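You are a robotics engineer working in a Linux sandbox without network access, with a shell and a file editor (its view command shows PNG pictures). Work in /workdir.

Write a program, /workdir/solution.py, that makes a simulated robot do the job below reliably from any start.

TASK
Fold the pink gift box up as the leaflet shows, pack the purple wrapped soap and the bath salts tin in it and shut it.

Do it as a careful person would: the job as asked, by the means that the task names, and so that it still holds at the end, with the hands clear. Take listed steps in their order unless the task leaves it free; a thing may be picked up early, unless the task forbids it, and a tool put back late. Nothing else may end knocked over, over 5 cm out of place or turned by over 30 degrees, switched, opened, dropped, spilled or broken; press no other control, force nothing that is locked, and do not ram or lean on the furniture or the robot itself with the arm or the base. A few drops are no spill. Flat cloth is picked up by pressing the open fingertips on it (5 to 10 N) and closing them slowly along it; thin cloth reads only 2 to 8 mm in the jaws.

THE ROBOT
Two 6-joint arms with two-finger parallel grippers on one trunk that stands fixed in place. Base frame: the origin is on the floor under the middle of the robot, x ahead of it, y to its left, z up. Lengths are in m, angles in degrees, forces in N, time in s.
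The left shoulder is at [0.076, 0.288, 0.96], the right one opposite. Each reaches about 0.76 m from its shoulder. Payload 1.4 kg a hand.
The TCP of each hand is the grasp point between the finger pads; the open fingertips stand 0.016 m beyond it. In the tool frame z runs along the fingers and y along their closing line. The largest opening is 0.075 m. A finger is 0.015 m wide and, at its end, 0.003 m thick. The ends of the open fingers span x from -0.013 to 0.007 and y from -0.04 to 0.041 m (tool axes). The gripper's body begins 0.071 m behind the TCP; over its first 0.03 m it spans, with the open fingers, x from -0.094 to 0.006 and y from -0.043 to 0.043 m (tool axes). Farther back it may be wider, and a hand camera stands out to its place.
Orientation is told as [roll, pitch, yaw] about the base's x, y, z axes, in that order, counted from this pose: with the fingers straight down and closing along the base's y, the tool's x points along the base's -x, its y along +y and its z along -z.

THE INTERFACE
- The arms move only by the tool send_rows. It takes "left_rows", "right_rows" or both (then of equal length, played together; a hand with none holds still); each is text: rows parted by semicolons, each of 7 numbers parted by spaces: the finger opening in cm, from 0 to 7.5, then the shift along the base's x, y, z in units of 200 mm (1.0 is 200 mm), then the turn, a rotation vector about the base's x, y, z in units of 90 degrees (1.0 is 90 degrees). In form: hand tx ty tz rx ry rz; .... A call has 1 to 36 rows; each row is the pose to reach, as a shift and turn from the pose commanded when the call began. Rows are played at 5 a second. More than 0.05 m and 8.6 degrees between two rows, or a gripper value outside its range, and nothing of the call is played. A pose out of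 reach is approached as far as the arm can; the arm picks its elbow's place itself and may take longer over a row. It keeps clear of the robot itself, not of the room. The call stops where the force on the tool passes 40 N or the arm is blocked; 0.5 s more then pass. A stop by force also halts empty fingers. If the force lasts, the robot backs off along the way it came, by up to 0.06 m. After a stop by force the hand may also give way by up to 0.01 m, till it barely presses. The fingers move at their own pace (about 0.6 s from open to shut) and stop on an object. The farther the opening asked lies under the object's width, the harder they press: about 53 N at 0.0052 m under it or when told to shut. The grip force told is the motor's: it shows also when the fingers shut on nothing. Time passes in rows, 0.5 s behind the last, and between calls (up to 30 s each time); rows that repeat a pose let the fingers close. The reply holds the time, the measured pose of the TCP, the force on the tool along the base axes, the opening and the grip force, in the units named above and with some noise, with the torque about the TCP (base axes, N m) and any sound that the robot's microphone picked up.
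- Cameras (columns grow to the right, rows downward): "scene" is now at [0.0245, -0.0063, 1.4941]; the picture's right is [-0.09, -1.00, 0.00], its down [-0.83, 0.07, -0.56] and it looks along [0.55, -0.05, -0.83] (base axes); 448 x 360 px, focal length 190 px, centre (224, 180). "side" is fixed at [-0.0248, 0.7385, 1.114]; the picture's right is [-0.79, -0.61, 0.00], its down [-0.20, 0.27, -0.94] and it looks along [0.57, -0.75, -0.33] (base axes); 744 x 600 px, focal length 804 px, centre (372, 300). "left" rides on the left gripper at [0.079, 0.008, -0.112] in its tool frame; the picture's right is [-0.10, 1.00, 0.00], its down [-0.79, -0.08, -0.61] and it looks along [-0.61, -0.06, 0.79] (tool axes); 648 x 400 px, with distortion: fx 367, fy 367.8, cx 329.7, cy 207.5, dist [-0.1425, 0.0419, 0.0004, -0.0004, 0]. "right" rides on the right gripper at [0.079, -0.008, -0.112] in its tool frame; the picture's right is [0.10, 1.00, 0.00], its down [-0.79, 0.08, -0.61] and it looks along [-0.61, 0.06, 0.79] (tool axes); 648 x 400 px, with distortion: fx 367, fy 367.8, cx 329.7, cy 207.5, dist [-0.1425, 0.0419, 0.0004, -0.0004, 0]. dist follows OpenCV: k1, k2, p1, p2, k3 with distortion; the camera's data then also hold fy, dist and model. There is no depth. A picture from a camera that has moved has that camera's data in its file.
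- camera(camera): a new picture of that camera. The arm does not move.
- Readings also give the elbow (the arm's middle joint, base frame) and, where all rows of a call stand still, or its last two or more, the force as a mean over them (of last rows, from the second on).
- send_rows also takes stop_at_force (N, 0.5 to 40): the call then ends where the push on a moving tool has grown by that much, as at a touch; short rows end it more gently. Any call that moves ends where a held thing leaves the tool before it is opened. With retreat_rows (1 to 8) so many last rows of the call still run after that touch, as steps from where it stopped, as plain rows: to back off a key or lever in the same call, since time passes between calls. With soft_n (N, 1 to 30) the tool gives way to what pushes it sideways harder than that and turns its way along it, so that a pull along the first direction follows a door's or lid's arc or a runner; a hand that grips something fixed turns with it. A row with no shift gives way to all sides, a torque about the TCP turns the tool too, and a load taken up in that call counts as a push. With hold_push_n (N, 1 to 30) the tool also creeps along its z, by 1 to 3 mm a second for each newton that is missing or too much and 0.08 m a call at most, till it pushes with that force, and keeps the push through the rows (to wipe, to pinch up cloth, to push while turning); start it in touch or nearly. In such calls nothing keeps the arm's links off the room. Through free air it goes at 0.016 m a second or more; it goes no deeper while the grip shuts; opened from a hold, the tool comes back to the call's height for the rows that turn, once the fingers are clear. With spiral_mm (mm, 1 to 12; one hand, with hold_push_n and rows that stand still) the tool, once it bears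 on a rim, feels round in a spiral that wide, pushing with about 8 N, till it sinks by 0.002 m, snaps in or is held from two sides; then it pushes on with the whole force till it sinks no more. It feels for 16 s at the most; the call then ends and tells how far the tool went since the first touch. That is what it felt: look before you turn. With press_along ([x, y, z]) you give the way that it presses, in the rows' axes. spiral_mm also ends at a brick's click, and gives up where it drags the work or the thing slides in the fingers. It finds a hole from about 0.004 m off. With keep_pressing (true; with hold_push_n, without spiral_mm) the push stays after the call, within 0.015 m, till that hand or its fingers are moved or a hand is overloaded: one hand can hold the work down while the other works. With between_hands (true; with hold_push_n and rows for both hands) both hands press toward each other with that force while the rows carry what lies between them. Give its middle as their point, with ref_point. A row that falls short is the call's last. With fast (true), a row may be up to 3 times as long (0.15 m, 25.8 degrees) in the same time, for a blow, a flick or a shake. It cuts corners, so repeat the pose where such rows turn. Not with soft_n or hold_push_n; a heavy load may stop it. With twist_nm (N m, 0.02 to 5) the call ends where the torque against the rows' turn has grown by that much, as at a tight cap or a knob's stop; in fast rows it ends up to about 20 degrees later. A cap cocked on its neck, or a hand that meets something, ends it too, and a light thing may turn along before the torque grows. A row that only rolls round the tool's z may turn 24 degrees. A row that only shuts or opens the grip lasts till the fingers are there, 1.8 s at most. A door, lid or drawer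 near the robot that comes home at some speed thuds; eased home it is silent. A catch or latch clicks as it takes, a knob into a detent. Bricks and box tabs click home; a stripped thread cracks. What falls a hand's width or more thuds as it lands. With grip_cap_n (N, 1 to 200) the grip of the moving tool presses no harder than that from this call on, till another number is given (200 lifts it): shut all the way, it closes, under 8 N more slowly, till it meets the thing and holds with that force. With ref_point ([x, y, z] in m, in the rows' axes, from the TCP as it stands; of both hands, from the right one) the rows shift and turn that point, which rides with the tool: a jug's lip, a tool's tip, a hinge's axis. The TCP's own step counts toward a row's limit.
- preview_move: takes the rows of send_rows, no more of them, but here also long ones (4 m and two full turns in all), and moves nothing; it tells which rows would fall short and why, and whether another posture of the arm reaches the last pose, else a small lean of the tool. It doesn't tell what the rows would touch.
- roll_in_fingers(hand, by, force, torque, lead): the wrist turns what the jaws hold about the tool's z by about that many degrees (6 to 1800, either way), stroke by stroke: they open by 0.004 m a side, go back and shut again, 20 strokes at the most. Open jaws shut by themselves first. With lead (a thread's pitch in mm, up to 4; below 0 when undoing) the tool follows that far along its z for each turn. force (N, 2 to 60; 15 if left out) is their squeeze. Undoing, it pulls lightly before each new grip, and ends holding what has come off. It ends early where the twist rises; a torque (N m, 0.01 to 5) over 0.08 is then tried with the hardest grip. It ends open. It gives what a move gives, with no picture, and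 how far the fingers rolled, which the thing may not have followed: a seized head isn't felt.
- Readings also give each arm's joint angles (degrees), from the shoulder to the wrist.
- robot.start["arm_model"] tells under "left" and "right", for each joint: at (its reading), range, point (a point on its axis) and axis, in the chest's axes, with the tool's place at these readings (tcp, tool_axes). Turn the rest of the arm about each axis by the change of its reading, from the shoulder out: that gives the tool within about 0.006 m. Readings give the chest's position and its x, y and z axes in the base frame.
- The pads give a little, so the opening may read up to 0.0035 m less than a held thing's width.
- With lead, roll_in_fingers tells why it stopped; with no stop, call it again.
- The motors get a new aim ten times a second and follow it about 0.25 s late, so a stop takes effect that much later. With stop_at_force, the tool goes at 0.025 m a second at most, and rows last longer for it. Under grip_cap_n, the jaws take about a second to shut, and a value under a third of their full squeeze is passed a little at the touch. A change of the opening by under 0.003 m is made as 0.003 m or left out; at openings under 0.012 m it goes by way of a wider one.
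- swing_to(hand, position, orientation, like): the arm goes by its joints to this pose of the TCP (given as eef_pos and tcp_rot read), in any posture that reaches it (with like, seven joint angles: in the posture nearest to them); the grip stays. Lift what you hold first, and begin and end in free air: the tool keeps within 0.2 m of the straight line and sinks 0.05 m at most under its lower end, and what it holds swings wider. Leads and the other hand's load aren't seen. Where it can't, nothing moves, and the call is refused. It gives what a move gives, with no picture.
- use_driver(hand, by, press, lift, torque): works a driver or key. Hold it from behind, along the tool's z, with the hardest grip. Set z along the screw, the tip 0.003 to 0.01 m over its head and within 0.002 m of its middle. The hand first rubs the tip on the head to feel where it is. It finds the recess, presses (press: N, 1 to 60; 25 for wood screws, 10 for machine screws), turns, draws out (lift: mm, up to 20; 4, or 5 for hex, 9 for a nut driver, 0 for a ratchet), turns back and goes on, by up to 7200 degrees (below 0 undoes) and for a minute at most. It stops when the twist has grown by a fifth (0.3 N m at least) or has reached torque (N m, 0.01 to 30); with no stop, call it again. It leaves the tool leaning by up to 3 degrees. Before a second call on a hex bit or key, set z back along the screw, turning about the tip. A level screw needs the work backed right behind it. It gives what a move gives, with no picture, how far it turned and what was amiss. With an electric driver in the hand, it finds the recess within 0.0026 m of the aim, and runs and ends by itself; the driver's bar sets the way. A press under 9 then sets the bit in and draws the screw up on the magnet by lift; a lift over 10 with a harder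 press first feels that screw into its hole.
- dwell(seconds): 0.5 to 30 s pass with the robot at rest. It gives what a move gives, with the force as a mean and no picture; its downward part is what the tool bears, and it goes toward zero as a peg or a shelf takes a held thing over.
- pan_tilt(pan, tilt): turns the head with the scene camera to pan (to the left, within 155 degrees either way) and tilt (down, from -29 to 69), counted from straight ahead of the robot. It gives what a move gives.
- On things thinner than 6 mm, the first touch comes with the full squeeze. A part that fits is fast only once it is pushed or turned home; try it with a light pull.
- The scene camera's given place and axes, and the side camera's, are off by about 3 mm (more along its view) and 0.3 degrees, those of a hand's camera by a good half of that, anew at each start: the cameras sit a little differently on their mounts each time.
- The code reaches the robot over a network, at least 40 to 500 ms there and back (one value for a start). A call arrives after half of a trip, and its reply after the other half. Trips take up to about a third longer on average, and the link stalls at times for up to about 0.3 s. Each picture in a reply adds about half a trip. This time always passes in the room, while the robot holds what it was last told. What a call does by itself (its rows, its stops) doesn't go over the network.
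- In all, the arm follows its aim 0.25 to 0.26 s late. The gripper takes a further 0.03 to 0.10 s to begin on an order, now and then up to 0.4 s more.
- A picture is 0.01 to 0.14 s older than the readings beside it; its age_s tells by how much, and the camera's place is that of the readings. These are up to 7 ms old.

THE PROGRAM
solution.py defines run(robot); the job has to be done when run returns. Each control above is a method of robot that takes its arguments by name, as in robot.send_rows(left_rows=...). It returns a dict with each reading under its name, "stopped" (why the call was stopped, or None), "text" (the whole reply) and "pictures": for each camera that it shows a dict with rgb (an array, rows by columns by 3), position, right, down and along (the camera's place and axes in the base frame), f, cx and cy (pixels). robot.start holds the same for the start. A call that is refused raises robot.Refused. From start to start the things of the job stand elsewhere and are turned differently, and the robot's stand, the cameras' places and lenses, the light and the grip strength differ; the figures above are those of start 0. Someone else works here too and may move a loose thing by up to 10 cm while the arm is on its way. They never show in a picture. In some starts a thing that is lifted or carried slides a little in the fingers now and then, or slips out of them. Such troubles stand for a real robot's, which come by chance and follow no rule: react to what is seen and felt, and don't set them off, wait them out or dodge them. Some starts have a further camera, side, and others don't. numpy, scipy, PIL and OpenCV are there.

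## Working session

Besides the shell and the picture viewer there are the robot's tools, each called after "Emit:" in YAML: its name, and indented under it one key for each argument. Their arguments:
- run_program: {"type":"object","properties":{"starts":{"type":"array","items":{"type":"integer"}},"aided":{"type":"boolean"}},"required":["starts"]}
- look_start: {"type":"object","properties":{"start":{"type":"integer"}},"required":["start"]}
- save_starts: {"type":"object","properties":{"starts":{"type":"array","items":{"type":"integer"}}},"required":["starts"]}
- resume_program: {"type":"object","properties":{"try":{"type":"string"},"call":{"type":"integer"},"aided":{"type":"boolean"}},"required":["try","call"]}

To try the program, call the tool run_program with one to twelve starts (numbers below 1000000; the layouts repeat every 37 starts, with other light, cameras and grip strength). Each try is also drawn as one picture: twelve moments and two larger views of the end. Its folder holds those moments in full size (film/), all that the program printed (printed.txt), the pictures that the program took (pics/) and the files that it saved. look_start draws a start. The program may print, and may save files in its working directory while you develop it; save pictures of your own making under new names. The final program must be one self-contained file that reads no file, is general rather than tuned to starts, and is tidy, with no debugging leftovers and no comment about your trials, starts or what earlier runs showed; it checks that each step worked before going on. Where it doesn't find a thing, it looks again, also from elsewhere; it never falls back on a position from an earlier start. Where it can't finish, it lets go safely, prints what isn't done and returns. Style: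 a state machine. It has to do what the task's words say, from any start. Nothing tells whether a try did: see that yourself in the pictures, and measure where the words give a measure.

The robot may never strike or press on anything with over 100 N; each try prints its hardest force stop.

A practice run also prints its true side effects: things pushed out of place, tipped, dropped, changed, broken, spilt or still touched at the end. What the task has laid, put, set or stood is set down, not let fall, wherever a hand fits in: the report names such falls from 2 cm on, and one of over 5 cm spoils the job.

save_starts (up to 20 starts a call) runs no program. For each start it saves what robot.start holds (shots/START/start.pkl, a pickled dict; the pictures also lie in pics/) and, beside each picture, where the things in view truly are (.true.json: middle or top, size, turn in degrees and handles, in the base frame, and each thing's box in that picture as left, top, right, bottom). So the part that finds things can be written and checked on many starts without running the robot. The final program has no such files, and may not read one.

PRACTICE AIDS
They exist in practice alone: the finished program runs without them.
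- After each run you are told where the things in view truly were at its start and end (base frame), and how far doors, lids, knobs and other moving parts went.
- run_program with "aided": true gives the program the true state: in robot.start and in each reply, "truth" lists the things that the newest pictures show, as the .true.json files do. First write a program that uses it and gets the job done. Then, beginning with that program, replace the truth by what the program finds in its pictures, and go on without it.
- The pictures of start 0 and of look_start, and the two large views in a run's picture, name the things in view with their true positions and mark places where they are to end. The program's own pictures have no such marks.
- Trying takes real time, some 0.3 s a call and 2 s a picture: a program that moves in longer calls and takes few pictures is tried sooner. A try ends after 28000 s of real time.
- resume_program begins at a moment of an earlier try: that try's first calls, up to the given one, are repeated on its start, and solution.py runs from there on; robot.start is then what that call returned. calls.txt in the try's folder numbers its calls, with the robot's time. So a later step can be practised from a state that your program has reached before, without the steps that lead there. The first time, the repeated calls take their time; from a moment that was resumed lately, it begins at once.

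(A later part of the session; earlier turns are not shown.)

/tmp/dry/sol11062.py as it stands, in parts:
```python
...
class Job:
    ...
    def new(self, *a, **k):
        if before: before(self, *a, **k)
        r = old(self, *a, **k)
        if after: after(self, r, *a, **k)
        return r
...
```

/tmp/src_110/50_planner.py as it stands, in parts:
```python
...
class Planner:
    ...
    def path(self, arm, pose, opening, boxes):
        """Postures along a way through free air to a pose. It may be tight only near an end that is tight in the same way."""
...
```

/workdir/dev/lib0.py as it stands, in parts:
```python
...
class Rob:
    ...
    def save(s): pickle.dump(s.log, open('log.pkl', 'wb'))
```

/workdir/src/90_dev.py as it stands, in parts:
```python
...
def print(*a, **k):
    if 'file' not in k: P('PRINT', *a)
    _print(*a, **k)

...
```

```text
truly, at the start (base frame, m): pink gift box middle [0.41, 0.244, 0.721], turned 15.0 degrees; purple wrapped soap middle [0.457, -0.21, 0.734], turned -83.0 degrees; pink gift box inside top [0.41, 0.246, 0.723], turned 15.0 degrees; bath salts tin middle [0.371, -0.214, 0.734], turned -87.0 degrees; black soap tray middle [0.414, -0.212, 0.724], turned -87.0 degrees; pink gift box left front ear middle [0.333, 0.122, 0.721], turned to -0.0 degrees (shut 90.0, open 0.0); pink gift box inner wall middle [0.451, 0.095, 0.721], turned to -0.0 degrees (shut 90.0, open 0.0); pink gift box left side middle [0.307, 0.216, 0.721], turned to -0.0 degrees (shut 90.0, open 0.0); pink gift box wall top middle [0.444, 0.123, 0.721], turned to -0.0 degrees (shut 90.0, open 0.0); pink gift box left back ear middle [0.281, 0.309, 0.721], turned to 0.0 degrees (shut 90.0, open 0.0); pink gift box front wall middle [0.436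, 0.15, 0.721], turned to -0.0 degrees (shut 90.0, open 0.0); pink gift box back wall middle [0.384, 0.338, 0.721], turned to -0.0 degrees (shut 90.0, open 0.0); pink gift box left lid wing middle [0.266, 0.404, 0.721], turned to 0.0 degrees (shut 90.0, open 0.0); pink gift box right side middle [0.513, 0.273, 0.721], turned to -0.0 degrees (shut 90.0, open 0.0); pink gift box right front ear middle [0.539, 0.179, 0.721], turned to -0.0 degrees (shut 90.0, open 0.0); pink gift box lid middle [0.36, 0.427, 0.721], turned to 0.0 degrees (shut 90.0, open 0.0)
truly, at the end (base frame, m): pink gift box middle [0.495, 0.042, 0.721], turned 36.0 degrees; purple wrapped soap middle [0.468, 0.025, 0.733], turned -54.0 degrees; pink gift box inside top [0.494, 0.043, 0.723], turned 36.0 degrees; bath salts tin middle [0.514, 0.063, 0.733], turned 29.0 degrees; black soap tray middle [0.416, -0.214, 0.724], turned -87.0 degrees; pink gift box back wall middle [0.452, 0.1, 0.747], turned to 87.7 degrees (shut 90.0, open 0.0); pink gift box right back ear middle [0.498, 0.128, 0.747], turned to 91.0 degrees (shut 90.0, open 0.0); pink gift box left back ear middle [0.412, 0.065, 0.747], turned to 90.9 degrees (shut 90.0, open 0.0)
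truly, parts that move: pink gift box left front ear turns from 90 (shut) to 0 (open) degrees: -0 at the start, -6.7 to 111.4 on the way, 89.6 at the end; pink gift box inner wall turns from 90 (shut) to 0 (open) degrees: -0 at the start, -0.2 to 101.2 on the way, 97.5 at the end; pink gift box left side turns from 90 (shut) to 0 (open) degrees: -0 at the start, -0 to 137.8 on the way, 89.7 at the end; pink gift box wall top turns from 90 (shut) to 0 (open) degrees: -0 at the start, -0.4 to 96.5 on the way, 81.6 at the end; pink gift box left back ear turns from 90 (shut) to 0 (open) degrees: 0 at the start, -6.7 to 156 on the way, 90.9 at the end; pink gift box front wall turns from 90 (shut) to 0 (open) degrees: -0 at the start, -1.8 to 90.5 on the way, 89.5 at the end; pink gift box back wall turns from 90 (shut) to 0 (open) degrees: -0 at the start, -0.8 to 91.2 on the way, 87.7 at the end; pink gift box left lid wing turns from 90 (shut) to 0 (open) degrees: 0 at the start, 0 to 164.3 on the way, 98.3 at the end
60 s: fold the left side
99 s: fold the left side
133 s: fold the left side
184 s: fold the left side
231 s: move the box
267 s: fold the right side
306 s: fold the right side
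342 s: fold the right side
379 s: fold the right side
498 s: fold the left front ear
566 s: move the box
588 s: fold the right back ear
661 s: move the box
687 s: fold the right front ear
783 s: fold the left back ear
873 s: move the box
906 s: fold the left back ear
984 s: move the box
1022 s: roll the front wall in
1144 s: click the front wall home
1199 s: move the box
1224 s: fold the back wall up
1316 s: move the box
1342 s: fold the left wing
1375 s: fold the left wing
1408 s: fold the left wing
1450 s: move the box
1499 s: fold the right wing
1546 s: fold the right wing
1594 s: fold the right wing
1623 s: fold the right wing
1658 s: fold the right wing
1716 s: move the box
1755 s: fold the flap
1794 s: fold the flap
1819 s: fold the flap
1870 s: stand the box on its base
1917 s: pack the purple wrapped soap
1983 s: pack the bath salts tin
2038 s: shut the lid
The box is folded, packed and shut.

start 7419: the program ran to its end; ended at 1913 s after 601 calls; force stops 0; side effects: none; picture: runs/110_start7419/film.png
truly, at the start (base frame, m): pink gift box middle [0.472, 0.23, 0.721], turned 172.0 degrees; purple wrapped soap middle [0.596, -0.199, 0.734], turned -85.0 degrees; pink gift box inside top [0.472, 0.229, 0.723], turned 172.0 degrees; bath salts tin middle [0.51, -0.201, 0.734], turned -89.0 degrees; black soap tray middle [0.553, -0.2, 0.724], turned -89.0 degrees; pink gift box lid flap middle [0.436, -0.044, 0.721], turned to 0.0 degrees (shut 90.0, open 0.0); pink gift box right front ear middle [0.379, 0.341, 0.721], turned to -0.0 degrees (shut 90.0, open 0.0); pink gift box lid middle [0.448, 0.043, 0.721], turned to -0.0 degrees (shut 90.0, open 0.0); pink gift box right lid wing middle [0.352, 0.052, 0.721], turned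 to 0.0 degrees (shut 90.0, open 0.0); pink gift box left lid wing middle [0.543, 0.027, 0.721], turned to 0.0 degrees (shut 90.0, open 0.0); pink gift box right side middle [0.366, 0.244, 0.721], turned to -0.0 degrees (shut 90.0, open 0.0); pink gift box inner wall middle [0.492, 0.384, 0.721], turned to -0.0 degrees (shut 90.0, open 0.0); pink gift box wall top middle [0.489, 0.355, 0.721], turned to -0.0 degrees (shut 90.0, open 0.0); pink gift box front wall middle [0.485, 0.327, 0.721], turned to -0.0 degrees (shut 90.0, open 0.0); pink gift box back wall middle [0.46, 0.134, 0.721], turned to -0.0 degrees (shut 90.0, open 0.0); pink gift box right back ear middle [0.354, 0.148, 0.721], turned to 0.0 degrees (shut 90.0, open 0.0)
truly, at the end (base frame, m): pink gift box middle [0.458, -0.002, 0.721], turned 8.0 degrees; purple wrapped soap middle [0.43, -0.004, 0.733], turned 98.0 degrees; pink gift box inside top [0.458, 0.0, 0.723], turned 8.0 degrees; bath salts tin middle [0.498, 0.007, 0.733], turned -100.0 degrees; black soap tray middle [0.553, -0.2, 0.724], turned -89.0 degrees; pink gift box left front ear middle [0.415, -0.077, 0.747], turned to 89.6 degrees (shut 90.0, open 0.0); pink gift box wall top middle [0.467, -0.07, 0.773], turned to 82.3 degrees (shut 90.0, open 0.0); pink gift box left back ear middle [0.396, 0.058, 0.747], turned to 90.3 degrees (shut 90.0, open 0.0); pink gift box back wall middle [0.448, 0.07, 0.747], turned to 87.6 degrees (shut 90.0, open 0.0); pink gift box front wall middle [0.467, -0.073, 0.747], turned to 89.5 degrees (shut 90.0, open 0.0); pink gift box inner wall middle [0.466, -0.066, 0.748], turned to 96.8 degrees (shut 90.0, open 0.0); pink gift box lid flap middle [0.466, -0.062, 0.752], turned to 87.5 degrees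 (shut 90.0, open 0.0); pink gift box right back ear middle [0.501, 0.073, 0.747], turned to 89.8 degrees (shut 90.0, open 0.0)
truly, parts that move: pink gift box lid flap turns from 90 (shut) to 0 (open) degrees: 0 at the start, 0 to 121.4 on the way, 87.5 at the end; pink gift box right front ear turns from 90 (shut) to 0 (open) degrees: -0 at the start, -0.6 to 110.8 on the way, 89.6 at the end; pink gift box lid turns from 90 (shut) to 0 (open) degrees: -0 at the start, -0.7 to 92.2 on the way, 92.2 at the end; pink gift box right lid wing turns from 90 (shut) to 0 (open) degrees: 0 at the start, 0 to 165.8 on the way, 98.7 at the end; pink gift box left lid wing turns from 90 (shut) to 0 (open) degrees: 0 at the start, 0 to 161.8 on the way, 96.6 at the end; pink gift box right side turns from 90 (shut) to 0 (open) degrees: -0 at the start, -0 to 133.5 on the way, 89.4 at the end; pink gift box inner wall turns from 90 (shut) to 0 (open) degrees: -0 at the start, -0 to 108.4 on the way, 96.8 at the end; pink gift box wall top turns from 90 (shut) to 0 (open) degrees: -0 at the start, -0 to 96.2 on the way, 82.3 at the end
74 s: fold the right side
106 s: fold the right side
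143 s: fold the right side
183 s: move the box
212 s: fold the right side
253 s: move the box
300 s: fold the left side
330 s: fold the left side
360 s: fold the left side
403 s: move the box
487 s: fold the left back ear
554 s: move the box
573 s: fold the right front ear
636 s: fold the left front ear
698 s: move the box
720 s: fold the right back ear
793 s: move the box
841 s: roll the front wall in
943 s: click the front wall home
985 s: fold the back wall up
1060 s: move the box
1093 s: fold the right wing
1126 s: fold the right wing
1156 s: move the box
1178 s: fold the right wing
1222 s: fold the right wing
1270 s: move the box
1309 s: fold the left wing
1340 s: fold the left wing
1373 s: fold the left wing
1415 s: fold the flap
1442 s: fold the flap
1469 s: fold the flap
1506 s: move the box
1532 s: stand the box on its base
1585 s: move the box
1628 s: pack the purple wrapped soap
1687 s: move the box
1723 s: pack the bath salts tin
1775 s: shut the lid
The box is folded, packed and shut.

start 7422: the program ran to its end; ended at 2007 s after 582 calls; force stops 0; side effects: none; picture: runs/110_start7422/film.png
truly, at the start (base frame, m): pink gift box middle [0.475, 0.044, 0.721], turned 29.0 degrees; purple wrapped soap middle [0.495, -0.287, 0.734], turned -71.0 degrees; pink gift box inside top [0.474, 0.045, 0.723], turned 29.0 degrees; bath salts tin middle [0.412, -0.31, 0.734], turned -75.0 degrees; pink gift box lid flap middle [0.339, 0.285, 0.721], turned to 0.0 degrees (shut 90.0, open 0.0); pink gift box right lid wing middle [0.465, 0.259, 0.721], turned to 0.0 degrees (shut 90.0, open 0.0); pink gift box lid middle [0.382, 0.209, 0.721], turned to 0.0 degrees (shut 90.0, open 0.0); pink gift box left lid wing middle [0.297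, 0.165, 0.721], turned to 0.0 degrees (shut 90.0, open 0.0); pink gift box right back ear middle [0.521, 0.181, 0.721], turned to 0.0 degrees (shut 90.0, open 0.0); pink gift box back wall middle [0.427, 0.129, 0.721], turned to -0.0 degrees (shut 90.0, open 0.0); black soap tray middle [0.454, -0.299, 0.724], turned -75.0 degrees; pink gift box left back ear middle [0.334, 0.076, 0.721], turned to 0.0 degrees (shut 90.0, open 0.0)
truly, at the end (base frame, m): pink gift box middle [0.399, -0.006, 0.721], turned 158.0 degrees; purple wrapped soap middle [0.422, -0.024, 0.733], turned 67.0 degrees; pink gift box inside top [0.398, -0.008, 0.723], turned 158.0 degrees; bath salts tin middle [0.363, 0.005, 0.733], turned -78.0 degrees; black soap tray middle [0.454, -0.299, 0.724], turned -75.0 degrees; pink gift box right front ear middle [0.377, 0.077, 0.747], turned to 89.6 degrees (shut 90.0, open 0.0); pink gift box left back ear middle [0.422, -0.089, 0.747], turned to 90.4 degrees (shut 90.0, open 0.0); pink gift box wall top middle [0.425, 0.057, 0.773], turned to 86.0 degrees (shut 90.0, open 0.0); pink gift box back wall middle [0.371, -0.073, 0.747], turned to 87.6 degrees (shut 90.0, open 0.0); pink gift box front wall middle [0.426, 0.06, 0.747], turned to 89.4 degrees (shut 90.0, open 0.0); pink gift box inner wall middle [0.424, 0.054, 0.748], turned to 93.2 degrees (shut 90.0, open 0.0); pink gift box lid flap middle [0.422, 0.05, 0.752], turned to 87.4 degrees (shut 90.0, open 0.0); pink gift box right back ear middle [0.324, -0.048, 0.747], turned to 90.7 degrees (shut 90.0, open 0.0); pink gift box right side middle [0.323, 0.025, 0.747], turned to 89.6 degrees (shut 90.0, open 0.0); pink gift box right lid wing middle [0.327, 0.019, 0.753], turned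 to 93.7 degrees (shut 90.0, open 0.0)
truly, parts that move: pink gift box lid flap turns from 90 (shut) to 0 (open) degrees: 0 at the start, 0 to 128 on the way, 87.4 at the end; pink gift box right lid wing turns from 90 (shut) to 0 (open) degrees: 0 at the start, 0 to 156.8 on the way, 93.7 at the end; pink gift box lid turns from 90 (shut) to 0 (open) degrees: 0 at the start, -0.1 to 92.3 on the way, 92.3 at the end; pink gift box left lid wing turns from 90 (shut) to 0 (open) degrees: 0 at the start, 0 to 164.9 on the way, 98.2 at the end; pink gift box right back ear turns from 90 (shut) to 0 (open) degrees: 0 at the start, -0.2 to 155.5 on the way, 90.7 at the end; pink gift box back wall turns from 90 (shut) to 0 (open) degrees: -0 at the start, -1.4 to 90.6 on the way, 87.6 at the end; pink gift box left back ear turns from 90 (shut) to 0 (open) degrees: 0 at the start, 0 to 155.9 on the way, 90.4 at the end; pink gift box left front ear turns from 90 (shut) to 0 (open) degrees: -0 at the start, -0.3 to 111.3 on the way, 89.6 at the end
62 s: move the box
99 s: move the box
125 s: fold the left side
159 s: fold the left side
193 s: fold the left side
238 s: move the box
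283 s: fold the right side
326 s: fold the right side
366 s: fold the right side
464 s: fold the right front ear
524 s: fold the left front ear
596 s: move the box
619 s: fold the right back ear
692 s: move the box
723 s: fold the left back ear
807 s: move the box
833 s: roll the front wall in
952 s: click the front wall home
1029 s: fold the back wall up
1116 s: move the box
1144 s: fold the left wing
1191 s: fold the left wing
1236 s: fold the left wing
1284 s: move the box
1342 s: fold the right wing
1379 s: fold the right wing
1414 s: fold the right wing
1462 s: move the box
1496 s: fold the flap
1531 s: fold the flap
1569 s: fold the flap
1613 s: move the box
1647 s: stand the box on its base
1709 s: move the box
1745 s: pack the purple wrapped soap
1796 s: pack the bath salts tin
1848 s: shut the lid
The box is folded, packed and shut.

start 7434: the program ran to its end; ended at 2095 s after 632 calls; force stops 0; side effects: none; picture: runs/110_start7434/film.png
truly, at the start (base frame, m): pink gift box middle [0.474, 0.274, 0.721], turned -174.0 degrees; purple wrapped soap middle [0.544, -0.098, 0.734], turned -82.0 degrees; pink gift box inside top [0.474, 0.272, 0.723], turned -174.0 degrees; bath salts tin middle [0.458, -0.105, 0.734], turned -86.0 degrees; pink gift box right side middle [0.367, 0.263, 0.721], turned to -0.0 degrees (shut 90.0, open 0.0); pink gift box right back ear middle [0.377, 0.166, 0.721], turned to 0.0 degrees (shut 90.0, open 0.0); pink gift box right front ear middle [0.358, 0.36, 0.721], turned to -0.0 degrees (shut 90.0, open 0.0); pink gift box back wall middle [0.484, 0.177, 0.721], turned to -0.0 degrees (shut 90.0, open 0.0); pink gift box right lid wing middle [0.398, 0.072, 0.721], turned to 0.0 degrees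 (shut 90.0, open 0.0); pink gift box front wall middle [0.464, 0.37, 0.721], turned to -0.0 degrees (shut 90.0, open 0.0); pink gift box wall top middle [0.461, 0.399, 0.721], turned to -0.0 degrees (shut 90.0, open 0.0); pink gift box inner wall middle [0.458, 0.427, 0.721], turned to -0.0 degrees (shut 90.0, open 0.0); pink gift box lid middle [0.493, 0.085, 0.721], turned to 0.0 degrees (shut 90.0, open 0.0); pink gift box left side middle [0.581, 0.284, 0.721], turned to -0.0 degrees (shut 90.0, open 0.0); pink gift box left back ear middle [0.59, 0.188, 0.721], turned to 0.0 degrees (shut 90.0, open 0.0); pink gift box left front ear middle [0.571, 0.381, 0.721], turned to -0.0 degrees (shut 90.0, open 0.0)
truly, at the end (base frame, m): pink gift box middle [0.39, 0.212, 0.721], turned 174.0 degrees; purple wrapped soap middle [0.362, 0.213, 0.733], turned 84.0 degrees; pink gift box inside top [0.39, 0.21, 0.723], turned 174.0 degrees; bath salts tin middle [0.419, 0.207, 0.733], turned -71.0 degrees; pink gift box right front ear middle [0.346, 0.286, 0.747], turned to 89.6 degrees (shut 90.0, open 0.0); pink gift box wall top middle [0.398, 0.28, 0.773], turned to 85.6 degrees (shut 90.0, open 0.0); pink gift box front wall middle [0.398, 0.283, 0.747], turned to 89.5 degrees (shut 90.0, open 0.0); pink gift box inner wall middle [0.397, 0.276, 0.748], turned to 93.5 degrees (shut 90.0, open 0.0); pink gift box lid flap middle [0.397, 0.272, 0.75], turned to 86.9 degrees (shut 90.0, open 0.0); pink gift box right lid wing middle [0.316, 0.216, 0.753], turned to 98.6 degrees (shut 90.0, open 0.0); pink gift box right side middle [0.309, 0.221, 0.747], turned to 89.5 degrees (shut 90.0, open 0.0); pink gift box lid middle [0.39, 0.205, 0.772], turned to 92.9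 degrees (shut 90.0, open 0.0); pink gift box left front ear middle [0.45, 0.274, 0.747], turned to 89.6 degrees (shut 90.0, open 0.0); pink gift box right back ear middle [0.33, 0.15, 0.747], turned to 89.6 degrees (shut 90.0, open 0.0); pink gift box left lid wing middle [0.464, 0.2, 0.753], turned to 98.5 degrees (shut 90.0, open 0.0); pink gift box left side middle [0.472, 0.203, 0.747], turned to 89.6 degrees (shut 90.0, open 0.0)
truly, parts that move: pink gift box right side turns from 90 (shut) to 0 (open) degrees: -0 at the start, -0 to 135.9 on the way, 89.5 at the end; pink gift box right back ear turns from 90 (shut) to 0 (open) degrees: 0 at the start, -2.9 to 155.6 on the way, 89.6 at the end; pink gift box right front ear turns from 90 (shut) to 0 (open) degrees: -0 at the start, -3 to 110.8 on the way, 89.6 at the end; pink gift box back wall turns from 90 (shut) to 0 (open) degrees: -0 at the start, -0.8 to 90.5 on the way, 87.6 at the end; pink gift box right lid wing turns from 90 (shut) to 0 (open) degrees: 0 at the start, 0 to 165.3 on the way, 98.6 at the end; pink gift box front wall turns from 90 (shut) to 0 (open) degrees: -0 at the start, -0.9 to 90.5 on the way, 89.5 at the end; pink gift box wall top turns from 90 (shut) to 0 (open) degrees: -0 at the start, -0 to 92.6 on the way, 85.6 at the end; pink gift box inner wall turns from 90 (shut) to 0 (open) degrees: -0 at the start, -0 to 108 on the way, 93.5 at the end
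62 s: move the box
88 s: move the box
112 s: fold the right side
143 s: fold the right side
168 s: fold the right side
212 s: fold the right side
259 s: move the box
301 s: fold the left side
334 s: fold the left side
369 s: fold the left side
404 s: fold the left side
495 s: fold the right back ear
568 s: move the box
592 s: fold the left front ear
670 s: move the box
692 s: fold the right front ear
780 s: fold the left back ear
849 s: move the box
877 s: roll the front wall in
1002 s: click the front wall home
1036 s: move the box
1070 s: fold the back wall up
1152 s: move the box
1174 s: fold the left wing
1206 s: fold the left wing
1241 s: fold the left wing
1282 s: fold the left wing
1329 s: move the box
1378 s: fold the right wing
1411 s: fold the right wing
1440 s: fold the right wing
1488 s: fold the right wing
1536 s: fold the flap
1568 s: fold the flap
1593 s: fold the flap
1630 s: move the box
1659 s: stand the box on its base
1705 s: move the box
1749 s: pack the purple wrapped soap
1838 s: move the box
1860 s: pack the bath salts tin
1923 s: shut the lid
The box is folded, packed and shut.

start 7436: the program ran to its end; ended at 2009 s after 614 calls; force stops 0; side effects: none; picture: runs/110_start7436/film.png
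truly, at the start (base frame, m): pink gift box middle [0.491, 0.209, 0.721], turned -17.0 degrees; purple wrapped soap middle [0.482, -0.224, 0.734], turned -100.0 degrees; pink gift box inside top [0.492, 0.211, 0.723], turned -17.0 degrees; bath salts tin middle [0.399, -0.203, 0.734], turned -104.0 degrees; pink gift box left lid wing middle [0.456, 0.422, 0.721], turned to 0.0 degrees (shut 90.0, open 0.0); pink gift box left back ear middle [0.417, 0.333, 0.721], turned to 0.0 degrees (shut 90.0, open 0.0); black soap tray middle [0.44, -0.214, 0.724], turned -104.0 degrees; pink gift box left side middle [0.389, 0.241, 0.721], turned to -0.0 degrees (shut 90.0, open 0.0); pink gift box lid middle [0.547, 0.39, 0.721], turned to 0.0 degrees (shut 90.0, open 0.0); pink gift box lid flap middle [0.573, 0.474, 0.721], turned to 0.0 degrees (shut 90.0, open 0.0); pink gift box back wall middle [0.52, 0.302, 0.721], turned to -0.0 degrees (shut 90.0, open 0.0); pink gift box left front ear middle [0.36, 0.148, 0.721], turned to -0.0 degrees (shut 90.0, open 0.0)
truly, at the end (base frame, m): pink gift box middle [0.348, 0.068, 0.721], turned 169.0 degrees; purple wrapped soap middle [0.374, 0.064, 0.733], turned -100.0 degrees; pink gift box inside top [0.348, 0.067, 0.723], turned 169.0 degrees; bath salts tin middle [0.309, 0.068, 0.733], turned 66.0 degrees; black soap tray middle [0.44, -0.214, 0.724], turned -104.0 degrees; pink gift box wall top middle [0.361, 0.136, 0.773], turned to 88.1 degrees (shut 90.0, open 0.0); pink gift box right front ear middle [0.31, 0.145, 0.747], turned to 89.6 degrees (shut 90.0, open 0.0); pink gift box front wall middle [0.362, 0.139, 0.747], turned to 89.4 degrees (shut 90.0, open 0.0); pink gift box inner wall middle [0.36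, 0.132, 0.748], turned to 91.1 degrees (shut 90.0, open 0.0); pink gift box lid flap middle [0.36, 0.128, 0.753], turned to 87.7 degrees (shut 90.0, open 0.0); pink gift box left front ear middle [0.413, 0.126, 0.747], turned to 89.6 degrees (shut 90.0, open 0.0); pink gift box right side middle [0.268, 0.084, 0.747], turned to 89.6 degrees (shut 90.0, open 0.0); pink gift box right lid wing middle [0.275, 0.078, 0.754], turned to 97.9 degrees (shut 90.0, open 0.0); pink gift box lid middle [0.347, 0.061, 0.773], turned to 91.9 degrees (shut 90.0, open 0.0); pink gift box left lid wing middle [0.423, 0.051, 0.754], turned to 92.6 degrees (shut 90.0, open 0.0); pink gift box left side middle [0.429, 0.053, 0.747], turned to 89.6 degrees (shut 90.0, open 0.0)
truly, parts that move: pink gift box left lid wing turns from 90 (shut) to 0 (open) degrees: 0 at the start, 0 to 155.2 on the way, 92.6 at the end; pink gift box left back ear turns from 90 (shut) to 0 (open) degrees: 0 at the start, -6.6 to 155.1 on the way, 90.5 at the end; pink gift box left side turns from 90 (shut) to 0 (open) degrees: -0 at the start, -0 to 137.8 on the way, 89.6 at the end; pink gift box lid turns from 90 (shut) to 0 (open) degrees: 0 at the start, -0.3 to 92.3 on the way, 91.9 at the end; pink gift box lid flap turns from 90 (shut) to 0 (open) degrees: 0 at the start, 0 to 126.3 on the way, 87.7 at the end; pink gift box back wall turns from 90 (shut) to 0 (open) degrees: -0 at the start, -1.5 to 90.5 on the way, 87.6 at the end; pink gift box left front ear turns from 90 (shut) to 0 (open) degrees: -0 at the start, -6.6 to 111.3 on the way, 89.6 at the end; pink gift box right lid wing turns from 90 (shut) to 0 (open) degrees: 0 at the start, 0 to 164.7 on the way, 97.9 at the end
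53 s: move the box
82 s: move the box
103 s: fold the left side
135 s: fold the left side
172 s: fold the left side
206 s: fold the left side
258 s: move the box
298 s: fold the right side
330 s: fold the right side
362 s: fold the right side
455 s: fold the left front ear
526 s: move the box
554 s: fold the right front ear
622 s: move the box
645 s: fold the right back ear
720 s: move the box
746 s: fold the left back ear
821 s: move the box
842 s: roll the front wall in
966 s: click the front wall home
1027 s: move the box
1050 s: fold the back wall up
1133 s: move the box
1154 s: fold the left wing
1186 s: fold the left wing
1223 s: fold the left wing
1268 s: move the box
1314 s: fold the right wing
1350 s: fold the right wing
1389 s: fold the right wing
1432 s: move the box
1466 s: fold the flap
1492 s: fold the flap
1522 s: fold the flap
1562 s: move the box
1586 s: stand the box on its base
1653 s: move the box
1682 s: pack the bath salts tin
1759 s: move the box
1808 s: pack the purple wrapped soap
1873 s: shut the lid
The box is folded, packed and shut.
```

```bash
cd /workdir; cmp solution.py /tmp/solution_110.py && echo "solution.py is the version that ran"; ls runs | grep -E "^11[0-9]" | tr '\n' ' '; echo; ls runs/110_start7417 runs/110_start7417/film; ls runs/110_start7417/pics | tail -8; tail -8 runs/110_start7417/calls.txt
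```

```text
solution.py is the version that ran
110_start7400 110_start7404 110_start7405 110_start7410 110_start7412 110_start7414 110_start7415 110_start7417 110_start7419 110_start7422 110_start7434 110_start7436 
runs/110_start7417:
calls.txt
film
film.png
pics
printed.txt
solution.py

runs/110_start7417/film:
00_0s.png
01_54s.png
02_105s.png
03_192s.png
04_338s.png
05_489s.png
06_755s.png
07_1003s.png
08_1244s.png
09_1570s.png
10_1850s.png
11_2211s.png
685_right.json
685_right.png
687_right.json
687_right.png
689_right.json
689_right.png
695_right.json
695_right.png
627 2162.9 s send_rows
628 2163.1 s camera
629 2171.2 s send_rows
630 2176.7 s send_rows
631 2197.4 s dwell
632 2203.8 s send_rows
633 2204.1 s camera
634 2210.4 s send_rows
```

View /workdir/runs/110_start7417/film.png

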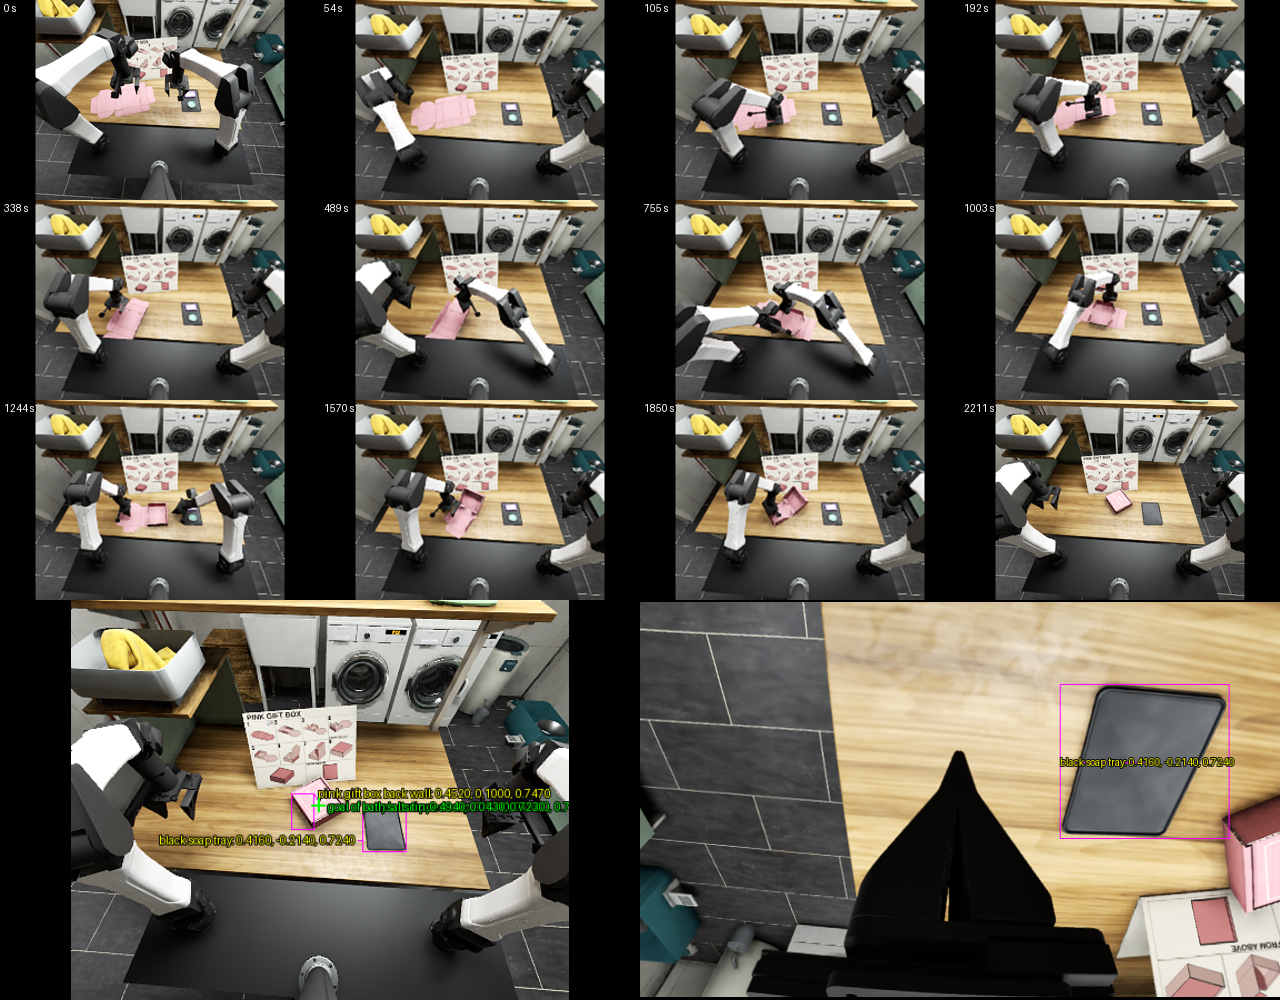

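```bash
cd /workdir; cmp solution.py /tmp/solution_110.py && echo same; wc -l solution.py; ls runs | grep '^110_'; ls runs/110_start7417 runs/110_start7417/film; ls runs/110_start7417/pics | tail -8
```

```text
same
2570 solution.py
110_start7400
110_start7404
110_start7405
110_start7410
110_start7412
110_start7414
110_start7415
110_start7417
110_start7419
110_start7422
110_start7434
110_start7436
runs/110_start7417:
calls.txt
film
film.png
pics
printed.txt
solution.py

runs/110_start7417/film:
00_0s.png
01_54s.png
02_105s.png
03_192s.png
04_338s.png
05_489s.png
06_755s.png
07_1003s.png
08_1244s.png
09_1570s.png
10_1850s.png
11_2211s.png
685_right.json
685_right.png
687_right.json
687_right.png
689_right.json
689_right.png
695_right.json
695_right.png
```

```bash
cd /workdir; cat > /tmp/sheet_end.py <<'E'
import glob,os,sys
from PIL import Image, ImageDraw
ds=sorted(glob.glob('runs/110_start*'))
for kind in ('film','pic'):
    ims=[]
    for d in ds:
        if kind=='film':
            f=sorted(glob.glob(d+'/film/*.png'))[-1]
        else:
            f=sorted(glob.glob(d+'/pics/*.png'),key=lambda p:int(os.path.basename(p).split('_')[0]))[-1]
        im=Image.open(f).convert('RGB')
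        print(f,im.size)
        w=640; h=int(im.size[1]*w/im.size[0])
        im=im.resize((w,h)); ImageDraw.Draw(im).text((5,5),d[-4:]+' '+os.path.basename(f),fill=(255,255,0))
        ims.append(im)
    h=max(i.size[1] for i in ims)
    S=Image.new('RGB',(640*3,h*4))
    for k,i in enumerate(ims): S.paste(i,((k%3)*640,(k//3)*h))
    S.save(f'/tmp/end_{kind}.png')
E
python3 /tmp/sheet_end.py
```

```text
runs/110_start7400/film/11_1967s.png (640, 400)
runs/110_start7404/film/11_2003s.png (640, 400)
runs/110_start7405/film/11_2103s.png (640, 400)
runs/110_start7410/film/11_2236s.png (640, 400)
runs/110_start7412/film/11_2219s.png (640, 400)
runs/110_start7414/film/11_1971s.png (640, 400)
runs/110_start7415/film/11_2025s.png (640, 400)
runs/110_start7417/film/11_2211s.png (640, 400)
runs/110_start7419/film/11_1913s.png (640, 400)
runs/110_start7422/film/11_2007s.png (640, 400)
runs/110_start7434/film/11_2095s.png (640, 400)
runs/110_start7436/film/11_2009s.png (640, 400)
runs/110_start7400/pics/675_right.png (648, 400)
runs/110_start7404/pics/638_left.png (648, 400)
runs/110_start7405/pics/675_right.png (648, 400)
runs/110_start7410/pics/760_left.png (648, 400)
runs/110_start7412/pics/713_left.png (648, 400)
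runs/110_start7414/pics/643_right.png (648, 400)
runs/110_start7415/pics/670_left.png (648, 400)
runs/110_start7417/pics/695_right.png (648, 400)
runs/110_start7419/pics/659_right.png (648, 400)
runs/110_start7422/pics/640_left.png (648, 400)
runs/110_start7434/pics/695_left.png (648, 400)
runs/110_start7436/pics/675_left.png (648, 400)
```

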